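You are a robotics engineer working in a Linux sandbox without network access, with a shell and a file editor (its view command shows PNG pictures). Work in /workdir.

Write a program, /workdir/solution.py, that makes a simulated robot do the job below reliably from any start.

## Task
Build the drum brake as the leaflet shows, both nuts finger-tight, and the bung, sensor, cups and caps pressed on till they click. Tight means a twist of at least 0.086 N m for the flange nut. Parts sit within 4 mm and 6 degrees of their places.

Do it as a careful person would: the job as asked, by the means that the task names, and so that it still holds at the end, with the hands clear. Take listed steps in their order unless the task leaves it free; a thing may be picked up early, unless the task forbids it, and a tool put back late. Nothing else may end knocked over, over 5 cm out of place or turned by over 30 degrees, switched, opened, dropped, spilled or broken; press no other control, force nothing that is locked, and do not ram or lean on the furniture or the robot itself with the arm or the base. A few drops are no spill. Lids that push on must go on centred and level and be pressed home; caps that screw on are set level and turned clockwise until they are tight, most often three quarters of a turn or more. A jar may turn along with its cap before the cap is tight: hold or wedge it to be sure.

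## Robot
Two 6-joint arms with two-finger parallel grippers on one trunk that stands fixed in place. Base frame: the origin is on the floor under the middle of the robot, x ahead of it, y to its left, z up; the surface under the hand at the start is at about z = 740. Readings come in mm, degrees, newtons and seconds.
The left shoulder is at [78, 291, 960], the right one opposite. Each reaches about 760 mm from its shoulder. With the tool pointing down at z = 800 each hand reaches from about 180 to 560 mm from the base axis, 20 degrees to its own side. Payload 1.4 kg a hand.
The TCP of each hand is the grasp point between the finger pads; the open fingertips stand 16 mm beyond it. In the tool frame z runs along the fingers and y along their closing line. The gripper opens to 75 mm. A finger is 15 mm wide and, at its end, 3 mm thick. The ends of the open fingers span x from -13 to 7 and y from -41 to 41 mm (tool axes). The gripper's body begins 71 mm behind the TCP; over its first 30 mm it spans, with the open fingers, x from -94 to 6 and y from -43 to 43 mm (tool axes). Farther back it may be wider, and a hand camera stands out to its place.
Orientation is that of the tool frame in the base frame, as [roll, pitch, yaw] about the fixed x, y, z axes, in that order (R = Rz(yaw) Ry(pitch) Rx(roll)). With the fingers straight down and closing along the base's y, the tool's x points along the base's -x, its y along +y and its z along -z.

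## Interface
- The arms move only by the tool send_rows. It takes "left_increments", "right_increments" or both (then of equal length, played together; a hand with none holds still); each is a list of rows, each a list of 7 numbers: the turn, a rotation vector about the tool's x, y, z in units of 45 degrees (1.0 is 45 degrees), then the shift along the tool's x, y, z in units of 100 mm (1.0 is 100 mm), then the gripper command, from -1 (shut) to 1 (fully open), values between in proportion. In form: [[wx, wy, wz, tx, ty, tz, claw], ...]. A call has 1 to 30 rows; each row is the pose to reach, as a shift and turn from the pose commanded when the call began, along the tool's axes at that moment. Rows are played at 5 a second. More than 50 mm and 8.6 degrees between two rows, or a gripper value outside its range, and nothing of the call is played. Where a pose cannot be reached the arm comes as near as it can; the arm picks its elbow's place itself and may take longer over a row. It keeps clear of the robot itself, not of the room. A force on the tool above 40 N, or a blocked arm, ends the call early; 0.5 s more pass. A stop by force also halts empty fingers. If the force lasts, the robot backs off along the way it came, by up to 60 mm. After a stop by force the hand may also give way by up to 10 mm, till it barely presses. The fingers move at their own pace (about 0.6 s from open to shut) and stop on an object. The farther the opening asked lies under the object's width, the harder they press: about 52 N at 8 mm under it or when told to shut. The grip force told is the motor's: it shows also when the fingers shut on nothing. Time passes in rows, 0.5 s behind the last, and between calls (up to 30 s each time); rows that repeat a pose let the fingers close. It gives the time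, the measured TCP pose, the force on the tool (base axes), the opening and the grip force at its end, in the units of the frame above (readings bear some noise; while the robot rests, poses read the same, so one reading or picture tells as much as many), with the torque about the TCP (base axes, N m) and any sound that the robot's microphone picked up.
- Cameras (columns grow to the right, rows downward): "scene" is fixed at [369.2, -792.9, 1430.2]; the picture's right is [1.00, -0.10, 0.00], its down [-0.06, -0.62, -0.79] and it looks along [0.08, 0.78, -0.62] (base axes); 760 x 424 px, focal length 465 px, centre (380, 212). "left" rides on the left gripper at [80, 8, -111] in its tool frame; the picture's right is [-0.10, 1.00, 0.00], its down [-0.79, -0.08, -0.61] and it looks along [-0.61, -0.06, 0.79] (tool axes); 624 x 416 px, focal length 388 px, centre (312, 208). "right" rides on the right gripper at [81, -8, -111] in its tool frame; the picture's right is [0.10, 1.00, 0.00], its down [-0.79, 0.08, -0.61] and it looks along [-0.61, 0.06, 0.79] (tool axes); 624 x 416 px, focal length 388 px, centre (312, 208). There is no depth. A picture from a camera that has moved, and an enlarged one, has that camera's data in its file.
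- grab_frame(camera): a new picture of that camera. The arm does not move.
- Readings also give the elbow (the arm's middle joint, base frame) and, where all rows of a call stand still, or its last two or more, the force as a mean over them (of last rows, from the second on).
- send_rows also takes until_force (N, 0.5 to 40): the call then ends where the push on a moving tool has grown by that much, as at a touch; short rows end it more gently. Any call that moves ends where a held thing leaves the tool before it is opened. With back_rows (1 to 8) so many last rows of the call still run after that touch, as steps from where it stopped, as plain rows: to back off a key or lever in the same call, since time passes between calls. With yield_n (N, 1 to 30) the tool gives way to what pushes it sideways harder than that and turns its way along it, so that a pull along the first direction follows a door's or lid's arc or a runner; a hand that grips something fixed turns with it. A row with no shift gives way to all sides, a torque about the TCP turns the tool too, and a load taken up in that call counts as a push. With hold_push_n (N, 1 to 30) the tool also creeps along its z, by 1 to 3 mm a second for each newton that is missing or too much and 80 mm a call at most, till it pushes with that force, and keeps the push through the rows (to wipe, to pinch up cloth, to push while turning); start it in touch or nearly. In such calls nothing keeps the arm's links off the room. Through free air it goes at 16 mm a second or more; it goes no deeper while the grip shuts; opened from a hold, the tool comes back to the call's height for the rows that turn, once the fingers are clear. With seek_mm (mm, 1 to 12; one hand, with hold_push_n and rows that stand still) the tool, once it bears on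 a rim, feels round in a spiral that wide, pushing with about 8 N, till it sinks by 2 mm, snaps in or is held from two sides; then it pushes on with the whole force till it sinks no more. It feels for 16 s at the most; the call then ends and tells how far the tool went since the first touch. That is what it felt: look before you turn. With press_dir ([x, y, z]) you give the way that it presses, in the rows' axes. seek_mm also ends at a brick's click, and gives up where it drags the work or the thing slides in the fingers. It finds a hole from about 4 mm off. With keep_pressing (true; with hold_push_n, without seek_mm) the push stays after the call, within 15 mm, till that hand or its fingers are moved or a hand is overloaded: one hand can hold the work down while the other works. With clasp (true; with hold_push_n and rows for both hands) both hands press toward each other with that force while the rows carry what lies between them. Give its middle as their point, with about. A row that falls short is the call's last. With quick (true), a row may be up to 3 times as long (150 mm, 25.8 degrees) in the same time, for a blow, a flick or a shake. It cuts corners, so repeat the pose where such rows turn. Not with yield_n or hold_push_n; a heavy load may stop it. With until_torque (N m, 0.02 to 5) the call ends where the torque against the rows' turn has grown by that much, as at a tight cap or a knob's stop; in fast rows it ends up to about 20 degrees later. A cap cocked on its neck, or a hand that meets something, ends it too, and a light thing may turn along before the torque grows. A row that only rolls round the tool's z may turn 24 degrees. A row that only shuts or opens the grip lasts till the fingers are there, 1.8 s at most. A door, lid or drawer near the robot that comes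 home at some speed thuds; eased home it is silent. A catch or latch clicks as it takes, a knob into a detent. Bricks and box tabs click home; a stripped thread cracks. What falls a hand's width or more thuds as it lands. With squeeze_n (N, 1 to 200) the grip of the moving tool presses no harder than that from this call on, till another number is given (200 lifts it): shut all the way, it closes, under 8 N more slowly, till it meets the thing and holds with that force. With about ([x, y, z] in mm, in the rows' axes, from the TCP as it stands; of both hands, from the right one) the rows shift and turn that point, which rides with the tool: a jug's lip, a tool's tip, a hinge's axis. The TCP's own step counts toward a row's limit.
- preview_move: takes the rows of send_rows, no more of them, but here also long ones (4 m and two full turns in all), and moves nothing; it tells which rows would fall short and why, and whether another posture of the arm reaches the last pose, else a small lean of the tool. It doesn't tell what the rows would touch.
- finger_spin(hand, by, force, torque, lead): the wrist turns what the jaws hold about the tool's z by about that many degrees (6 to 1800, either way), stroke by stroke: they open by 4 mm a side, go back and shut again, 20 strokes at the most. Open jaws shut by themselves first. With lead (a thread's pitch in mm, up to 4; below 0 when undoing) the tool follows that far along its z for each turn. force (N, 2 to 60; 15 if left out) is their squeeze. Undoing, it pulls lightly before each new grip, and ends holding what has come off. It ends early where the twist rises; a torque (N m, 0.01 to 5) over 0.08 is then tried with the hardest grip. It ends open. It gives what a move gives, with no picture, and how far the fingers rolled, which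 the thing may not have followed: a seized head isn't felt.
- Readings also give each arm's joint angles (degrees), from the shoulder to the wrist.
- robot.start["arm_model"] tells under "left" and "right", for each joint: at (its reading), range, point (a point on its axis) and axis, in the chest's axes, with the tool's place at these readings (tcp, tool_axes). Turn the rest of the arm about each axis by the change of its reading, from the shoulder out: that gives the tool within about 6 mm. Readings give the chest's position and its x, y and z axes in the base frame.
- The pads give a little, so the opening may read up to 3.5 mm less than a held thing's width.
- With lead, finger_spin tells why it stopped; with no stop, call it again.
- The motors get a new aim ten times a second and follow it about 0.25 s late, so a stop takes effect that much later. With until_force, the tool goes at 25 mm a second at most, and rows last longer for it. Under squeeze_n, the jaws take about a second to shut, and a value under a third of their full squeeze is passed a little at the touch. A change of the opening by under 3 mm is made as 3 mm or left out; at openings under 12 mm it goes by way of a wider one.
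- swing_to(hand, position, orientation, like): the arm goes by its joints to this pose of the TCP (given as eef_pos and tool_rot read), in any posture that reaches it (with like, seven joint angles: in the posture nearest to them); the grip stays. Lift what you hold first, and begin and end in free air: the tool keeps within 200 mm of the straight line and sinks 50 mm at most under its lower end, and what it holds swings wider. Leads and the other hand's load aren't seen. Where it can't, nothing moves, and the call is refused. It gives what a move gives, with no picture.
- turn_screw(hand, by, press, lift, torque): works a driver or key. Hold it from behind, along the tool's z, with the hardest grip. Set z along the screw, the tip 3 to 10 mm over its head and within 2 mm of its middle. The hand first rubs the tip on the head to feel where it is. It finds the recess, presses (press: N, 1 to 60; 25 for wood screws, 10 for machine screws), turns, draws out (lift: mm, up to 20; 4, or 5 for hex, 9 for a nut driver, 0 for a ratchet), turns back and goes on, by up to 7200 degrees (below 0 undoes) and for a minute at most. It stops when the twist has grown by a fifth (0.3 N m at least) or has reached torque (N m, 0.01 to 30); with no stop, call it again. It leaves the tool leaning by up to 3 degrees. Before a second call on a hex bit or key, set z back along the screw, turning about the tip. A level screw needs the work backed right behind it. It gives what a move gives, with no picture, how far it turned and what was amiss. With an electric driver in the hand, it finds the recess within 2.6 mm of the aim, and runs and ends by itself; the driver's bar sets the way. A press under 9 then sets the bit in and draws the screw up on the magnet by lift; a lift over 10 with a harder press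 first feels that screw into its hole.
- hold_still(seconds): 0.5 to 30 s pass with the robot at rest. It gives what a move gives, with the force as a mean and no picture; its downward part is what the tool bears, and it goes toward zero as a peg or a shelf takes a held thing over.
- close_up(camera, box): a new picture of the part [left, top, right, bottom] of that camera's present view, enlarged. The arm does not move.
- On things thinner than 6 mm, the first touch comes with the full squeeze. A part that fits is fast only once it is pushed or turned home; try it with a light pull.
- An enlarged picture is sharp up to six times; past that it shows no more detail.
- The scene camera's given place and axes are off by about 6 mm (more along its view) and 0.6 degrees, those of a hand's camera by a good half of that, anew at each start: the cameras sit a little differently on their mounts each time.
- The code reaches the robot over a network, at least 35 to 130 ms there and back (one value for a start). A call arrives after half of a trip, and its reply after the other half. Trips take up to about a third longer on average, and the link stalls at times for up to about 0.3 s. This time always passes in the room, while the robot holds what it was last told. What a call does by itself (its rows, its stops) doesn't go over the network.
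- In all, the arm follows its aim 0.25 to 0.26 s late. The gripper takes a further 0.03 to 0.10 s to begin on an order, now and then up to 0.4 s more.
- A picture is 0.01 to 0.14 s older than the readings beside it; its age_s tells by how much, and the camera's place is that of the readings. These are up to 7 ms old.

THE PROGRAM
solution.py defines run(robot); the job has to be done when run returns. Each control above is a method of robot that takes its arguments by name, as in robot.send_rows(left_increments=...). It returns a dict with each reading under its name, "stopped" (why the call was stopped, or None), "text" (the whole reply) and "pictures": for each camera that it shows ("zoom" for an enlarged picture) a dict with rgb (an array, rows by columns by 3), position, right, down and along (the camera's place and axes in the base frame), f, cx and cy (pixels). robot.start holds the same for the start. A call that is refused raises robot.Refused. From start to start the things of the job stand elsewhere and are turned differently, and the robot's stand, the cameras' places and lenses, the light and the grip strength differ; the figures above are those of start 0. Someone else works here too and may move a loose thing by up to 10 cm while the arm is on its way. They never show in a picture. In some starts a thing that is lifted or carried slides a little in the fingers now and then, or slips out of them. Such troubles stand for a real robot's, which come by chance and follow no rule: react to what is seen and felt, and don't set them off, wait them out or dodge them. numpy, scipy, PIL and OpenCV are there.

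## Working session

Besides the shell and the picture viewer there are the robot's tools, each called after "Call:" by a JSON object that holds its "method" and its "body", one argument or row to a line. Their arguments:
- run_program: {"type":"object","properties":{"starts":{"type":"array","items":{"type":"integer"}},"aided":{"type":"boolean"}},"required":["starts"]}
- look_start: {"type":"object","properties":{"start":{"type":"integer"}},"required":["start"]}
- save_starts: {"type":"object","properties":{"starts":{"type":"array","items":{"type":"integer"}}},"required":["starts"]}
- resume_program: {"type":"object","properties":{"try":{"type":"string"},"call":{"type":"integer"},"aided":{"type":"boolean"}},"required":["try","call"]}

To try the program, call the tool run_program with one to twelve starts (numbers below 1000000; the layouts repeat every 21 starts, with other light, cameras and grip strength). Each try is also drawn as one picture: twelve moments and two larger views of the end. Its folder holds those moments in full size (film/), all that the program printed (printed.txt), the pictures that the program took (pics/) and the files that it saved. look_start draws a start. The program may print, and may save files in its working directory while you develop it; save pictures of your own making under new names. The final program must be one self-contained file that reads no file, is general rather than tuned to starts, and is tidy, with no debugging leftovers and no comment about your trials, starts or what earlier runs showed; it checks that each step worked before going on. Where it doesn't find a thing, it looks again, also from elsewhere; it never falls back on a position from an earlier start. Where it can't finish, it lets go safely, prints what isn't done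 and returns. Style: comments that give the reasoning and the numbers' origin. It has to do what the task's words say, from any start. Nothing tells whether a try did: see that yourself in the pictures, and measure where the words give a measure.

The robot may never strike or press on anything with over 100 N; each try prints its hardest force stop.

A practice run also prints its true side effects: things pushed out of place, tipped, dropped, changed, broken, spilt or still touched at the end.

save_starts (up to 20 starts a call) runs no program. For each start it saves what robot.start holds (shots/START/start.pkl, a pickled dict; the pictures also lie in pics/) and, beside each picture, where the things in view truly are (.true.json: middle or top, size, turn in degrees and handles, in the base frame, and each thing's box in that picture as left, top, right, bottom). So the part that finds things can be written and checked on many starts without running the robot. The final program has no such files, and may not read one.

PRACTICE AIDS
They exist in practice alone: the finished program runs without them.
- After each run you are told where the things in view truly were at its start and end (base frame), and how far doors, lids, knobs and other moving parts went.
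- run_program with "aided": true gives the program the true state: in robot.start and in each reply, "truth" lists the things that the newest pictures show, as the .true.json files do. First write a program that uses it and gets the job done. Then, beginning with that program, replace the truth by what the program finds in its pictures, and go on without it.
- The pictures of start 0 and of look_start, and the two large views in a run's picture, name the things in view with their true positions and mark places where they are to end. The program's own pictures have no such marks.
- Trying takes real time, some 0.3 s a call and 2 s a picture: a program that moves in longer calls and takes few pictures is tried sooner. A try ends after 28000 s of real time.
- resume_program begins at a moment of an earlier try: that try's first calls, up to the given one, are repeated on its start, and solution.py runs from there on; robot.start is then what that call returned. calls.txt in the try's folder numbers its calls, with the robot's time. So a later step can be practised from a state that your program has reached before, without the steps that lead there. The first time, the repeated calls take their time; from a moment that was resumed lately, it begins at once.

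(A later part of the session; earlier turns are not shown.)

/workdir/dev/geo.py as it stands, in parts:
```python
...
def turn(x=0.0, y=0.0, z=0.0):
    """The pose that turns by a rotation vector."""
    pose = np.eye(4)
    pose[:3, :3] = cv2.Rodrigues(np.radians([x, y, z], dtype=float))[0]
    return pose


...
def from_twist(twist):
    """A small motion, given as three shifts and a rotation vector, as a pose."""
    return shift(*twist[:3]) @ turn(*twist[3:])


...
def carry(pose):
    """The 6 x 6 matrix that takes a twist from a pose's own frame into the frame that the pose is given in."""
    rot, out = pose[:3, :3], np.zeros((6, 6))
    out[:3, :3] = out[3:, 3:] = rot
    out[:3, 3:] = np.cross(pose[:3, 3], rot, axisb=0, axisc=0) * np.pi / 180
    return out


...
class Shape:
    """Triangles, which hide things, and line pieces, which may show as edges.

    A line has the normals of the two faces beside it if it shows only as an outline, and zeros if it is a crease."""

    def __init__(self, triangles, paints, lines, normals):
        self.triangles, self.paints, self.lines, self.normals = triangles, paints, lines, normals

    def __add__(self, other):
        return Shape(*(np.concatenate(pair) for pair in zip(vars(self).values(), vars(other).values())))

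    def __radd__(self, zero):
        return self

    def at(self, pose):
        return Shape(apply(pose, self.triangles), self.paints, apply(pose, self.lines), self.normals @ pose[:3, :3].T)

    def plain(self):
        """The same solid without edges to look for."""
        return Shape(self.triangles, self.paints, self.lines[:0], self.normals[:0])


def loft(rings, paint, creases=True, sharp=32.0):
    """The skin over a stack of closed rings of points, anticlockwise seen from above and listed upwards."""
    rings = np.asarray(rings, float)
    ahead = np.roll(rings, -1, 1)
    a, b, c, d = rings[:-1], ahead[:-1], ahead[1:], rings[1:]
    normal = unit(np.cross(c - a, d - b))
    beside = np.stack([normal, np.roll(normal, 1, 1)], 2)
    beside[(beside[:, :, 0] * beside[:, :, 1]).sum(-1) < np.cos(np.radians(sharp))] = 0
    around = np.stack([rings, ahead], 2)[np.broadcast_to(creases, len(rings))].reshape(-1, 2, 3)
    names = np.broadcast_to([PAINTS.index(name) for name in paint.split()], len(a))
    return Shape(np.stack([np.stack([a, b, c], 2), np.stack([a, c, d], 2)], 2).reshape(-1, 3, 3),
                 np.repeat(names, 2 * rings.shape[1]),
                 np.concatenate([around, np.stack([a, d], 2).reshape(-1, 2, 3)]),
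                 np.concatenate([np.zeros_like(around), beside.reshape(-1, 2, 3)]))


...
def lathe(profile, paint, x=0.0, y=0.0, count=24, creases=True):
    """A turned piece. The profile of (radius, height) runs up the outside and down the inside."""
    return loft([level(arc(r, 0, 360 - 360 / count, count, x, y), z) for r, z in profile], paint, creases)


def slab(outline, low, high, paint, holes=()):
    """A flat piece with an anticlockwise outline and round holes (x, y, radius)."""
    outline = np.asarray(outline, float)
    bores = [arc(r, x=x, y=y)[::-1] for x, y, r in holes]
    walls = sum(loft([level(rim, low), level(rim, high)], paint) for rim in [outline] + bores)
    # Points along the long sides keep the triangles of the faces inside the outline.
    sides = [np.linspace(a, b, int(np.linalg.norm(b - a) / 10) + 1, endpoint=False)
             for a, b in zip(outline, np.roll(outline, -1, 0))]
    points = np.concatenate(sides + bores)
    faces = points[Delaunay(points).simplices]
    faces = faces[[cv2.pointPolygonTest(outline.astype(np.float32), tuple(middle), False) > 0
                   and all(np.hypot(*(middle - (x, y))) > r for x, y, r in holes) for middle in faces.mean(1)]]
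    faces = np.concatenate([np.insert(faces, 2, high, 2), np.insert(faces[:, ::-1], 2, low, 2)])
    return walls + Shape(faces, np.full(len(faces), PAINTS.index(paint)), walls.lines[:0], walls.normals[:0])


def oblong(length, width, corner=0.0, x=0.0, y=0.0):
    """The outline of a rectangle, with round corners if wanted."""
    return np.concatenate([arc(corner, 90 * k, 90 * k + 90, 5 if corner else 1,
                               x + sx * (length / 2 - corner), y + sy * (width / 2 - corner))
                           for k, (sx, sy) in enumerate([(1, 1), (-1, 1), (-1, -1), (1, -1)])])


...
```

View /workdir/v/a.png

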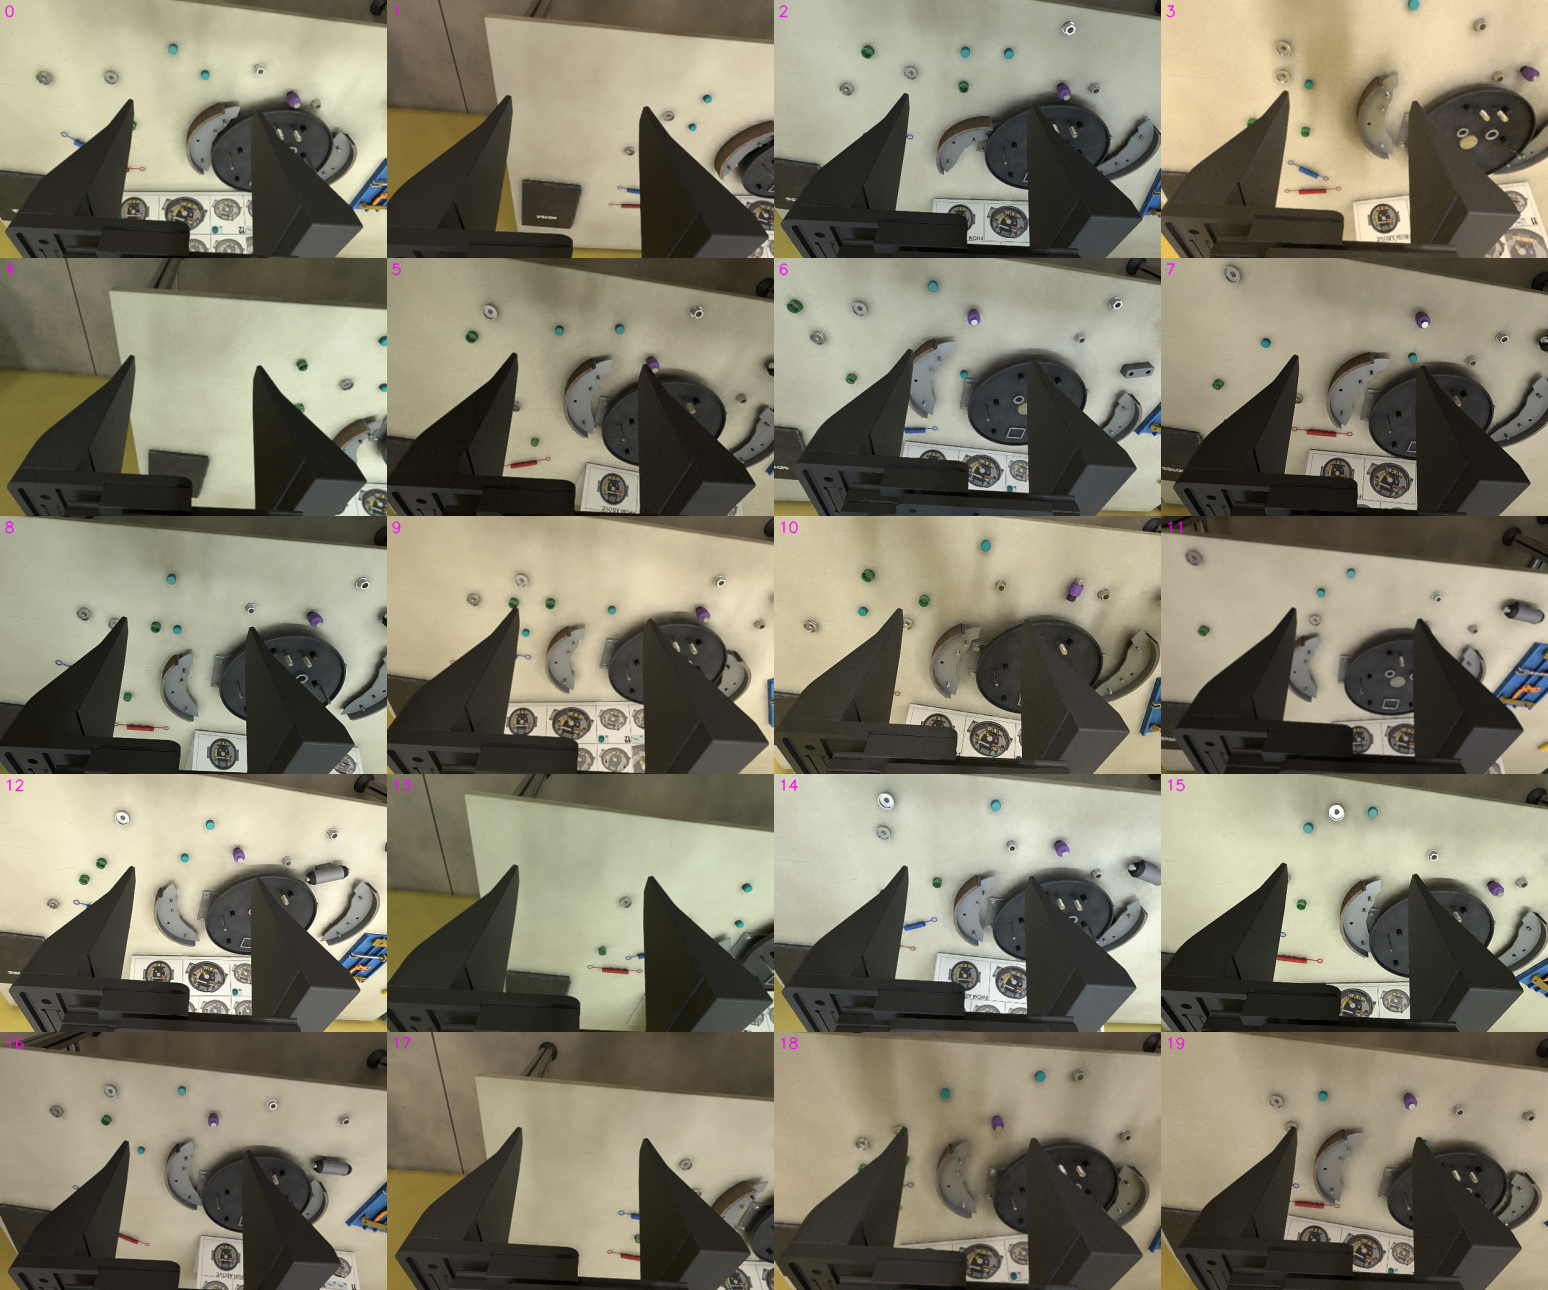

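```bash
mkdir -p /workdir/dev/src && cd /workdir/dev/src && cat > 10_geo.py <<'E'
"""Builds the drum brake of the leaflet with two soft arms and their hand cameras.

The arms' readings are off by millimetres and degrees, while the parts fit their pins within a millimetre. So every
part is known by its shape, and its pose is measured by fitting the shape's edges to the hand cameras' pictures. One
Kalman filter holds the parts' poses together with the arms' errors. Each part is then picked with a grasp that is
planned for both ends of its way, steered over its seat by eye, lowered, pressed or screwed home, and checked.

Lengths are in mm, angles in degrees, forces in N. Poses are 4 x 4 matrices.
"""
from dataclasses import dataclass, field
from functools import cached_property, lru_cache

import cv2
import numpy as np
from scipy.linalg import block_diag
from scipy.spatial import ConvexHull, Delaunay
from scipy.spatial.transform import Rotation

# ---------------------------------------------------------------- poses

UP = np.array([0.0, 0.0, 1.0])


def turn(x=0.0, y=0.0, z=0.0):
    """The pose that turns by a rotation vector."""
    pose = np.eye(4)
    pose[:3, :3] = cv2.Rodrigues(np.radians([x, y, z], dtype=float))[0]
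    return pose


def shift(x=0.0, y=0.0, z=0.0):
    pose = np.eye(4)
    pose[:3, 3] = x, y, z
    return pose


def inv(pose):
    back = np.eye(4)
    back[:3, :3] = pose[:3, :3].T
    back[:3, 3] = -pose[:3, :3].T @ pose[:3, 3]
    return back


def from_twist(twist):
    """A small motion, given as three shifts and a rotation vector, as a pose."""
    return shift(*twist[:3]) @ turn(*twist[3:])


def from_twists(twists):
    poses = np.tile(np.eye(4), (len(twists), 1, 1))
    poses[:, :3, :3] = Rotation.from_rotvec(twists[:, 3:], degrees=True).as_matrix()
    poses[:, :3, 3] = twists[:, :3]
    return poses


def to_twist(pose):
    return np.r_[pose[:3, 3], Rotation.from_matrix(pose[:3, :3]).as_rotvec(degrees=True)]


def carry(pose):
    """The 6 x 6 matrix that takes a twist from a pose's own frame into the frame that the pose is given in."""
    rot, out = pose[:3, :3], np.zeros((6, 6))
    out[:3, :3] = out[3:, 3:] = rot
    out[:3, 3:] = np.cross(pose[:3, 3], rot, axisb=0, axisc=0) * np.pi / 180
    return out


def apply(pose, points):
    return np.asarray(points, float) @ pose[:3, :3].T + pose[:3, 3]


def norm(vectors):
    return np.sqrt(np.square(vectors).sum(-1))


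def unit(vectors):
    return vectors / (norm(vectors)[..., None] + 1e-12)


def heading(pose):
    return np.degrees(np.arctan2(pose[1, 0], pose[0, 0]))


def lean(pose):
    """The angle between a pose's z axis and that of the frame it is given in."""
    return np.degrees(np.arccos(np.clip(pose[2, 2], -1, 1)))


def wrap(angle, period=360.0):
    return (angle + period / 2) % period - period / 2


def spread(*sigmas):
    return np.diag(np.square(np.array(sigmas, float)))


# ---------------------------------------------------------------- shapes

# Rough colours under neutral light. Bare metal mirrors whatever is around it, so it has none.
COLOURS = dict(table=(190, 185, 160), dark=(58, 58, 60), post=(30, 30, 30), light=(150, 150, 145), grey=(120, 120, 120),
               web=(135, 138, 142), brown=(110, 78, 52), black=(35, 35, 35), finger=(45, 44, 38), purple=(105, 55, 135),
               yellow=(205, 160, 25), teal=(35, 135, 130), green=(55, 130, 55), red=(170, 40, 30), blue=(45, 90, 160),
               tray=(45, 90, 140), orange=(215, 115, 40), brass=(160, 130, 45), metal=(np.nan,) * 3)
PAINTS = list(COLOURS)
PALETTE = np.array(list(COLOURS.values()), float)


class Shape:
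    """Triangles, which hide things, and line pieces, which may show as edges.

    A line has the normals of the two faces beside it if it shows only as an outline, and zeros if it is a crease."""

    def __init__(self, triangles, paints, lines, normals):
        self.triangles, self.paints, self.lines, self.normals = triangles, paints, lines, normals

    def __add__(self, other):
        return Shape(*(np.concatenate([getattr(self, name), getattr(other, name)])
                       for name in ("triangles", "paints", "lines", "normals")))

    def __radd__(self, zero):
        return self

    def at(self, pose):
        return Shape(apply(pose, self.triangles), self.paints, apply(pose, self.lines), self.normals @ pose[:3, :3].T)

    def mirrored(self):
        flip = np.array([1.0, -1.0, 1.0])
        return Shape((self.triangles * flip)[:, ::-1], self.paints, self.lines * flip, self.normals * flip)

    def plain(self):
        """The same solid without edges to look for."""
        return Shape(self.triangles, self.paints, self.lines[:0], self.normals[:0])

    @cached_property
    def corners(self):
        points = self.triangles.reshape(-1, 3)
        return points[ConvexHull(points).vertices]

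    @cached_property
    def cloud(self):
        """Points all over the surface, about 2 mm apart."""
        steps = np.ceil(norm(self.triangles - np.roll(self.triangles, 1, 1)).max(1) / 2).astype(int)
        points = []
        for count in np.unique(steps[steps > 0]):
            shares = np.array([(i, j, count - i - j) for i in range(count + 1) for j in range(count + 1 - i)]) / count
            points.append((shares @ self.triangles[steps == count]).reshape(-1, 3))
        points = np.concatenate(points)
        return points[np.unique(np.round(points / 2) @ (1e6, 1e3, 1), return_index=True)[1]]


def loft(rings, paint, creases=None):
    """The skin over a stack of closed rings of points, anticlockwise seen from above and listed upwards.

    There is one paint, or one for each band between two rings; creases names the rings that show as edges."""
    rings = np.asarray(rings, float)
    ahead = np.roll(rings, -1, 1)
    a, b, c, d = rings[:-1], ahead[:-1], ahead[1:], rings[1:]
    normal = unit(np.cross(c - a, d - b))
    beside = np.stack([normal, np.roll(normal, 1, 1)], 2)
    beside[(beside[:, :, 0] * beside[:, :, 1]).sum(-1) < np.cos(np.radians(32))] = 0
    around = np.stack([rings, ahead], 2)[slice(None) if creases is None else list(creases)].reshape(-1, 2, 3)
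    names = np.broadcast_to([PAINTS.index(name) for name in paint.split()], len(a))
    return Shape(np.stack([np.stack([a, b, c], 2), np.stack([a, c, d], 2)], 2).reshape(-1, 3, 3),
                 np.repeat(names, 2 * rings.shape[1]),
                 np.concatenate([around, np.stack([a, d], 2).reshape(-1, 2, 3)]),
                 np.concatenate([np.zeros_like(around), beside.reshape(-1, 2, 3)]))


def arc(radius, first=0.0, last=345.0, count=24, x=0.0, y=0.0):
    angles = np.radians(np.linspace(first, last, count))
    return np.c_[x + radius * np.cos(angles), y + radius * np.sin(angles)]


def level(outline, z):
    return np.c_[outline, np.full(len(outline), z)]


def lathe(profile, paint, x=0.0, y=0.0, count=24, creases=None):
    """A turned piece. The profile of (radius, height) runs up the outside and down the inside."""
    return loft([level(arc(r, 0, 360 - 360 / count, count, x, y), z) for r, z in profile], paint, creases)


def slab(outline, low, high, paint, holes=()):
    """A flat piece with an anticlockwise outline and round holes (x, y, radius)."""
    outline = np.asarray(outline, float)
    bores = [arc(r, x=x, y=y)[::-1] for x, y, r in holes]
    walls = sum(loft([level(rim, low), level(rim, high)], paint) for rim in [outline] + bores)
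    # Points along the long sides keep the triangles of the faces inside the outline.
    sides = [np.linspace(a, b, int(norm(b - a) / 10) + 1, endpoint=False)
             for a, b in zip(outline, np.roll(outline, -1, 0))]
    points = np.concatenate(sides + bores)
    faces = points[Delaunay(points).simplices]
    faces = faces[[cv2.pointPolygonTest(outline.astype(np.float32), tuple(middle), False) > 0
                   and all(norm(middle - (x, y)) > r for x, y, r in holes) for middle in faces.mean(1)]]
    faces = np.concatenate([np.insert(faces, 2, high, 2), np.insert(faces[:, ::-1], 2, low, 2)])
    return walls + Shape(faces, np.full(len(faces), PAINTS.index(paint)), walls.lines[:0], walls.normals[:0])


def oblong(length, width, corner=0.0, x=0.0, y=0.0):
    """The outline of a rectangle, with round corners if wanted."""
    return np.concatenate([arc(corner, 90 * k, 90 * k + 90, 5 if corner else 1,
                               x + sx * (length / 2 - corner), y + sy * (width / 2 - corner))
                           for k, (sx, sy) in enumerate([(1, 1), (-1, 1), (-1, -1), (1, -1)])])


def band(inner, outer, first, last, low, high, paint):
    """A curved wall between two radii and two angles."""
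    section = np.array([(inner, low), (inner, high), (outer, high), (outer, low)], float)
    angles = np.linspace(first, last, 25)
    rings = [apply(turn(z=angle), np.insert(section, 1, 0, 1)) for angle in angles]
    return loft([np.tile(rings[0].mean(0), (4, 1))] + rings + [np.tile(rings[-1].mean(0), (4, 1))], paint, (1, -2))


def pin(x, y, radius, low, high):
    return lathe([(radius, low), (radius, high - 1.1), (radius - 1.1, high), (0, high)], "metal", x, y, 18)
E
cat > 20_parts.py <<'E'


# ---------------------------------------------------------------- the brake's parts
# All sizes were measured in enlarged pictures of the parts, the seats in the leaflet's drawings. The plate's frame
# has its origin in the middle of the plate's floor and its x axis towards the wheel cylinder's socket.

TABLE = 740.0            # the table's height, as the task gives it
FLOOR = TABLE + 28.0     # the plate's floor, on its pedestal
RAILS = TABLE + 13.0     # the top of the rails that flat parts lie on in the tray
ALONG_Y = turn(x=-90)    # lays a turned piece down


def plate_shape():
    shape = lathe([(113, -5.3), (113, 8.2), (110.7, 8.2), (110.7, 0), (0, 0)], "post dark post dark", count=72)
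    shape += lathe([(15.7, 0), (15.7, 4.3), (0, 4.3)], "metal light", count=36)
    for x, y, outer, inner, top in ((-27, 29, 11, 7.15, 12.2), (-24, -22, 10, 6.2, 6.2)):
        shape += lathe([(outer, 0), (outer, top - 0.5), (outer - 0.5, top), (inner + 1.25, top), (inner, top - 1.25),
                        (inner, 0)], "dark light light light dark", x, y, creases=(1, 4))
    side = pin(-78, 15, 4, 0, 37) + pin(0, 79, 2.5, 0, 41)
    for x, y in ((-77, 34), (-12, 62), (72, 48)):
        side += lathe([(4.8, 0), (4.8, 14), (3.8, 15), (0, 15)], "post post dark", x, y, 18, (0, 2))
    outer, inner = oblong(33, 35, x=72), oblong(26.8, 28.8, x=72)
    socket = loft([level(outer, 0), level(outer, 6), level(inner, 6), level(inner, 0)], "dark light dark", (1, 2))
    return shape + side + side.mirrored() + socket


def tray_shape():
    return slab(oblong(194, 120), 0, 3, "tray") + sum(
        slab(oblong(192, 5, y=y), 3, 13, "tray") for y in (-56.5, -14, 14, 56.5))


def cylinder_shape():
    end = [(0, -38), (4, -38), (5, -37), (5, -33), (9.9, -33), (13.6, -24), (13, -24)]
    body = lathe(end + [(r, -z) for r, z in end[::-1]],
                 "metal metal metal black black black grey black black black metal metal metal",
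                 count=32, creases=(1, 4, 5, 8, 9, 12))
    return body.at(shift(z=20.4) @ ALONG_Y) + slab(oblong(26, 28, 1), 0, 10, "grey")


def shoe_shape(third_pin):
    """A shoe as it sits on the plate's left side."""
    inner = [(-68, 25.2), (-62, 34), (-45, 36), (-28, 46), (0, 52), (26, 48), (42, 42), (60, 39.1)]
    return (slab(np.r_[arc(93.5, 25.2, 164.2, 25), inner], 15, 18, "web", [(0, 79, 3.15)])
            + band(93.5, 95.5, 32.2, 147.8, 0, 33, "web") + band(95.5, 100, 35, 145, 1, 32, "brown")
            + pin(48, 60, 3, 18, 30.5) + pin(-57, 44, 3, 18, 29.5) + pin(*third_pin, 3, 18, 26.5))


def nut_shape():
    hexagon = [level(arc(r / np.cos(np.pi / 6), 0, 300, 6), z) for r, z in ((6.4, 1.6), (6.4, 11.4), (6, 11.8), (3.4, 11.8))]
    return (lathe([(0, 0), (8.25, 0), (8.25, 1.6), (6.4, 3)], "metal", creases=(1, 2)) + loft(hexagon, "metal", (1, 2))
            + lathe([(4.8, 11.8), (4.3, 11.8), (4.3, 0)], "metal", creases=(1, 2)))


def pawl_shape():
    outline = np.r_[arc(7.45, -78, 102, 7, 48, 60), [(29.9, 64.6)], arc(6.1, 60, 215, 6, 16, 66), [(11.6, 58), (7.7, 51.2)],
                    arc(4.4, 180, 360, 7, 12.1, 27.2), [(16.4, 48.5), (19.4, 53.7), (24.6, 50.4), (28.3, 49.6)]]
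    return slab(outline, 0, 3, "orange", [(48, 60, 3.5), (16, 66, 3.5)]) + pin(28, 57, 3, 3, 15)


def lever_shape():
    outline = np.r_[arc(7.4, -94, 86, 7, 48, -60), [(30, -50), (-28.6, -47)], arc(7.3, 50, 230, 7, -41, -44),
                    [(-36.5, -59.8), (-32.4, -61.6), (29.3, -64.8)]]
    return (slab(outline, 0, 3, "brass", [(48, -60, 3.5), (-32, -54, 3.5)]) + pin(28, -57, 3, 3, 15)
            + slab(oblong(10, 2.4, 0, -41.3, -41), 3, 13.5, "brass"))


def strut_shape():
    fork = slab([(7, 44.2), (7, 64), (3.9, 64), (3.9, 52.4), (-3.9, 52.4), (-3.9, 64), (-7, 64), (-7, 44.2)], 0, 8, "metal")
    rod = (lathe([(4, -44.2), (4, 44.2)], "metal", creases=())
           + lathe([(4, 24), (9.5, 24), (9.5, 28), (4, 28)], "brass", creases=(1, 2)))
    return rod.at(shift(z=4) @ ALONG_Y) + fork + fork.at(turn(z=180))


def spring_shape(span, coil, paint):
    """A return spring: a close-wound coil between two flat eyes."""
    end = (lathe([(6.5, 0), (6.5, 2.2), (4.3, 2.2), (4.3, 0)], paint, y=span / 2)
           + slab(oblong(2.2, (span - coil) / 2 - 6, y=(span + coil) / 4 - 3), 0, 2.2, paint).plain())
    body = lathe([(0, -coil / 2), (5.9, -coil / 2), (5.9, coil / 2), (0, coil / 2)], paint, creases=(1, 2))
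    return body.at(shift(z=6) @ ALONG_Y) + end + end.mirrored()


@dataclass
class Grip:
    """A way to hold a part, in the part's frame."""
    point: tuple            # midway between the pads
    yaw: float              # 0 closes along y
    width: float
    sink: float             # how far the fingertips reach below the point
    swings: tuple = (0,)    # turns out of the level that the closing line may take, on a round bar
    cost: float = 0.0       # how much less welcome it is than the best grip


@dataclass(eq=False)
class Kind:
    """One sort of part. Its own frame has its origin on the underside, and the plate's axes when it is seated."""
    name: str
    shape: Shape
    paint: str              # the colour to look for
    symmetry: int = 1       # equal poses in one turn; 0 if it is round
    seats: list = field(default_factory=list)
    travel: float = 0.0     # how far above the seat it first meets its pin or hole
    grips: list = field(default_factory=list)
    clicks: bool = False

    def turns(self, step=15):
        """The turns that leave it looking the same."""
        return [turn(z=angle) for angle in np.arange(0, 360, 360 / self.symmetry if self.symmetry else step)]


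def in_place(name, shape, paint, origin, **more):
    """A kind whose shape is given in the plate's frame."""
    return Kind(name, shape.at(shift(-origin[0], -origin[1])), paint, 1, [origin], **more)


def rim_grips(side):
    return [Grip((96.75 * np.cos(np.radians(angle)), side * (96.75 * np.sin(np.radians(angle)) - 70), 27),
                 side * (angle - 90), 6.5, 7, cost=abs(angle - 90) / 15) for angle in range(70, 111, 10)]


def pin_grips(x, y):
    return [Grip((x, y, 10), yaw, 6, 5.5) for yaw in range(0, 180, 15)]


def bar_grips(z, width, sink, places, swings):
    return [Grip((0, y, z), 90, width, sink, swings, abs(y) / 15) for y in places]


PLATE = Kind("backing plate", plate_shape(), "dark")
TRAY = Kind("tray", tray_shape(), "tray", 2)
SENSOR = Kind("sensor", lathe([(0, 0), (7, 0), (7, 10), (9.5, 10), (9.5, 25), (8.5, 26), (5, 26), (5, 33.5), (4.4, 34.1), (0, 34.1)],
                              "black black purple purple purple purple metal metal metal", creases=(1, 3, 4, 5, 7, 8)),
              "purple", 0, [(-27, 29, 2)], 10, [Grip((0, 0, 21), 0, 19, 6)], clicks=True)
BUNG = Kind("bung", lathe([(0, 0), (6, 0), (6, 4), (9, 4), (9, 12.2), (7.5, 14.7), (0, 14.7)], "yellow", creases=(3, 4, 5)),
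            "yellow", 0, [(-24, -22, 2)], 4, [Grip((0, 0, 9.5), 0, 18, 4)], clicks=True)
BLOCK = Kind("anchor block", slab(oblong(20, 48, 3), 0, 18, "grey", [(0, 15, 4.3), (0, -15, 4.3)]), "grey", 2,
             [(-78, 0, 0)], 37, [Grip((0, 0, 12), 90, 20, 7), Grip((0, 0, 12), 0, 48, 7, cost=0.5)])
CYLINDER = Kind("wheel cylinder", cylinder_shape(), "grey", 2, [(72, 0, 0)], 6,
                bar_grips(20.4, 26, 6, (0,), (-24, -12, 0, 12, 24)))
LEADING = in_place("leading shoe", shoe_shape((16, 66)), "web", (0, 70, 0), travel=26, grips=rim_grips(1))
TRAILING = in_place("trailing shoe", shoe_shape((-32, 54)).mirrored(), "web", (0, -70, 0), travel=26, grips=rim_grips(-1))
COVER = Kind("cover plate", slab(oblong(22, 68, 6), 0, 3, "brass", [(0, 15, 4.5), (0, -15, 4.5)]), "brass", 2,
             [(-78, 0, 18)], 19, [Grip((0, 0, 1.5), 90, 22, 3.5)])
NUT = Kind("flange nut", nut_shape(), "metal", 6, [(-78, 15, 21), (-78, -15, 21)], 16, [Grip((0, 0, 8), 0, 13, 4)])
GREEN = Kind("hold-down spring", lathe([(8.3, 0.8), (8.3, 13.2), (6.6, 13.2), (6.6, 0.8)], "green"), "green", 0,
             [(0, 79, 18), (0, -79, 18)], 23, [Grip((0, 0, 8), 0, 16.6, 5)])
CUP = Kind("spring cup", lathe([(0, 0), (10.6, 0), (10.6, 2.7), (10.6, 9.1), (9.4, 9.1), (9.4, 4), (3.8, 4), (2.8, 3.2), (2.8, 0)],
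                               "metal", count=32, creases=range(2, 9)),
           "metal", 0, [(0, 79, 32), (0, -79, 32)], 9, [Grip((0, 0, 5.5), 0, 21.2, 3.7)], clicks=True)
PAWL = in_place("pawl", pawl_shape(), "orange", (28, 57, 18), travel=12.5, grips=pin_grips(0, 0))
LEVER = in_place("handbrake lever", lever_shape(), "brass", (8, -56, 18), travel=12.5, grips=pin_grips(20, -1))
STRUT = Kind("strut", strut_shape(), "metal", 1, [(28, 0, 21)], 12, bar_grips(4, 8, 3.5, (-10, 0), (-24, -12, 0, 12, 24)))
RED = Kind("red spring", spring_shape(120, 64, "red"), "red", 2, [(48, 0, 21)], 9.5,
           bar_grips(6, 11.8, 4, (0,), (-12, 0, 12)) + [Grip((0, 0, 7), 0, 64, 4, cost=2)])
BLUE = Kind("blue spring", spring_shape(88, 46, "blue"), "blue", 2, [(-57, 0, 18)], 11.5,
            bar_grips(6, 11.8, 4, (0,), (-12, 0, 12)) + [Grip((0, 0, 7), 0, 46, 4, cost=2)])
CAP = Kind("pivot cap", lathe([(0, 0), (7, 0), (7, 9), (6, 10), (0, 10)], "teal", creases=(1, 2, 3)), "teal", 0,
           [(48, 60, 23.2), (48, -60, 23.2)], 7.3, [Grip((0, 0, 6), 0, 14, 3.5)], clicks=True)

# The leaflet's order.
STEPS = [SENSOR, BUNG, BLOCK, CYLINDER, LEADING, TRAILING, COVER, NUT, GREEN, CUP, PAWL, LEVER, STRUT, RED, BLUE, CAP]

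# ---------------------------------------------------------------- the hand, in the tool's frame

# Sections through a finger, measured in the hand cameras' pictures: z, x of its front and back, and the distance of its
# outer and inner face from the pad's plane.
FINGER = np.array([(-68, 9.7, -94, 21.5, 2.2), (-52, 9.7, -78, 21.5, 2.2), (-28, 6.8, -46.9, 14.9, 2.4),
                   (-10.5, 6.8, -27.9, 7.5, 0.8), (14.5, 6.7, -6.8, 3.05, 0), (16, 6.8, -4.3, 2.75, 0)])
FINGER_RINGS = np.array([[(front, inner, z), (front, outer, z), (back, outer, z), (back, inner, z)]
                         for z, front, back, outer, inner in FINGER])
FINGER_SHAPE = loft(FINGER_RINGS, "finger", (5,))
BODY_SHAPE = slab(oblong(102, 130, x=-43), -90, -57, "finger").plain()


@lru_cache(maxsize=8)
def hand_shape(width):
    finger = FINGER_SHAPE.at(shift(y=width / 2))
    return finger + finger.mirrored() + BODY_SHAPE
E
```

```text
(no output)
```

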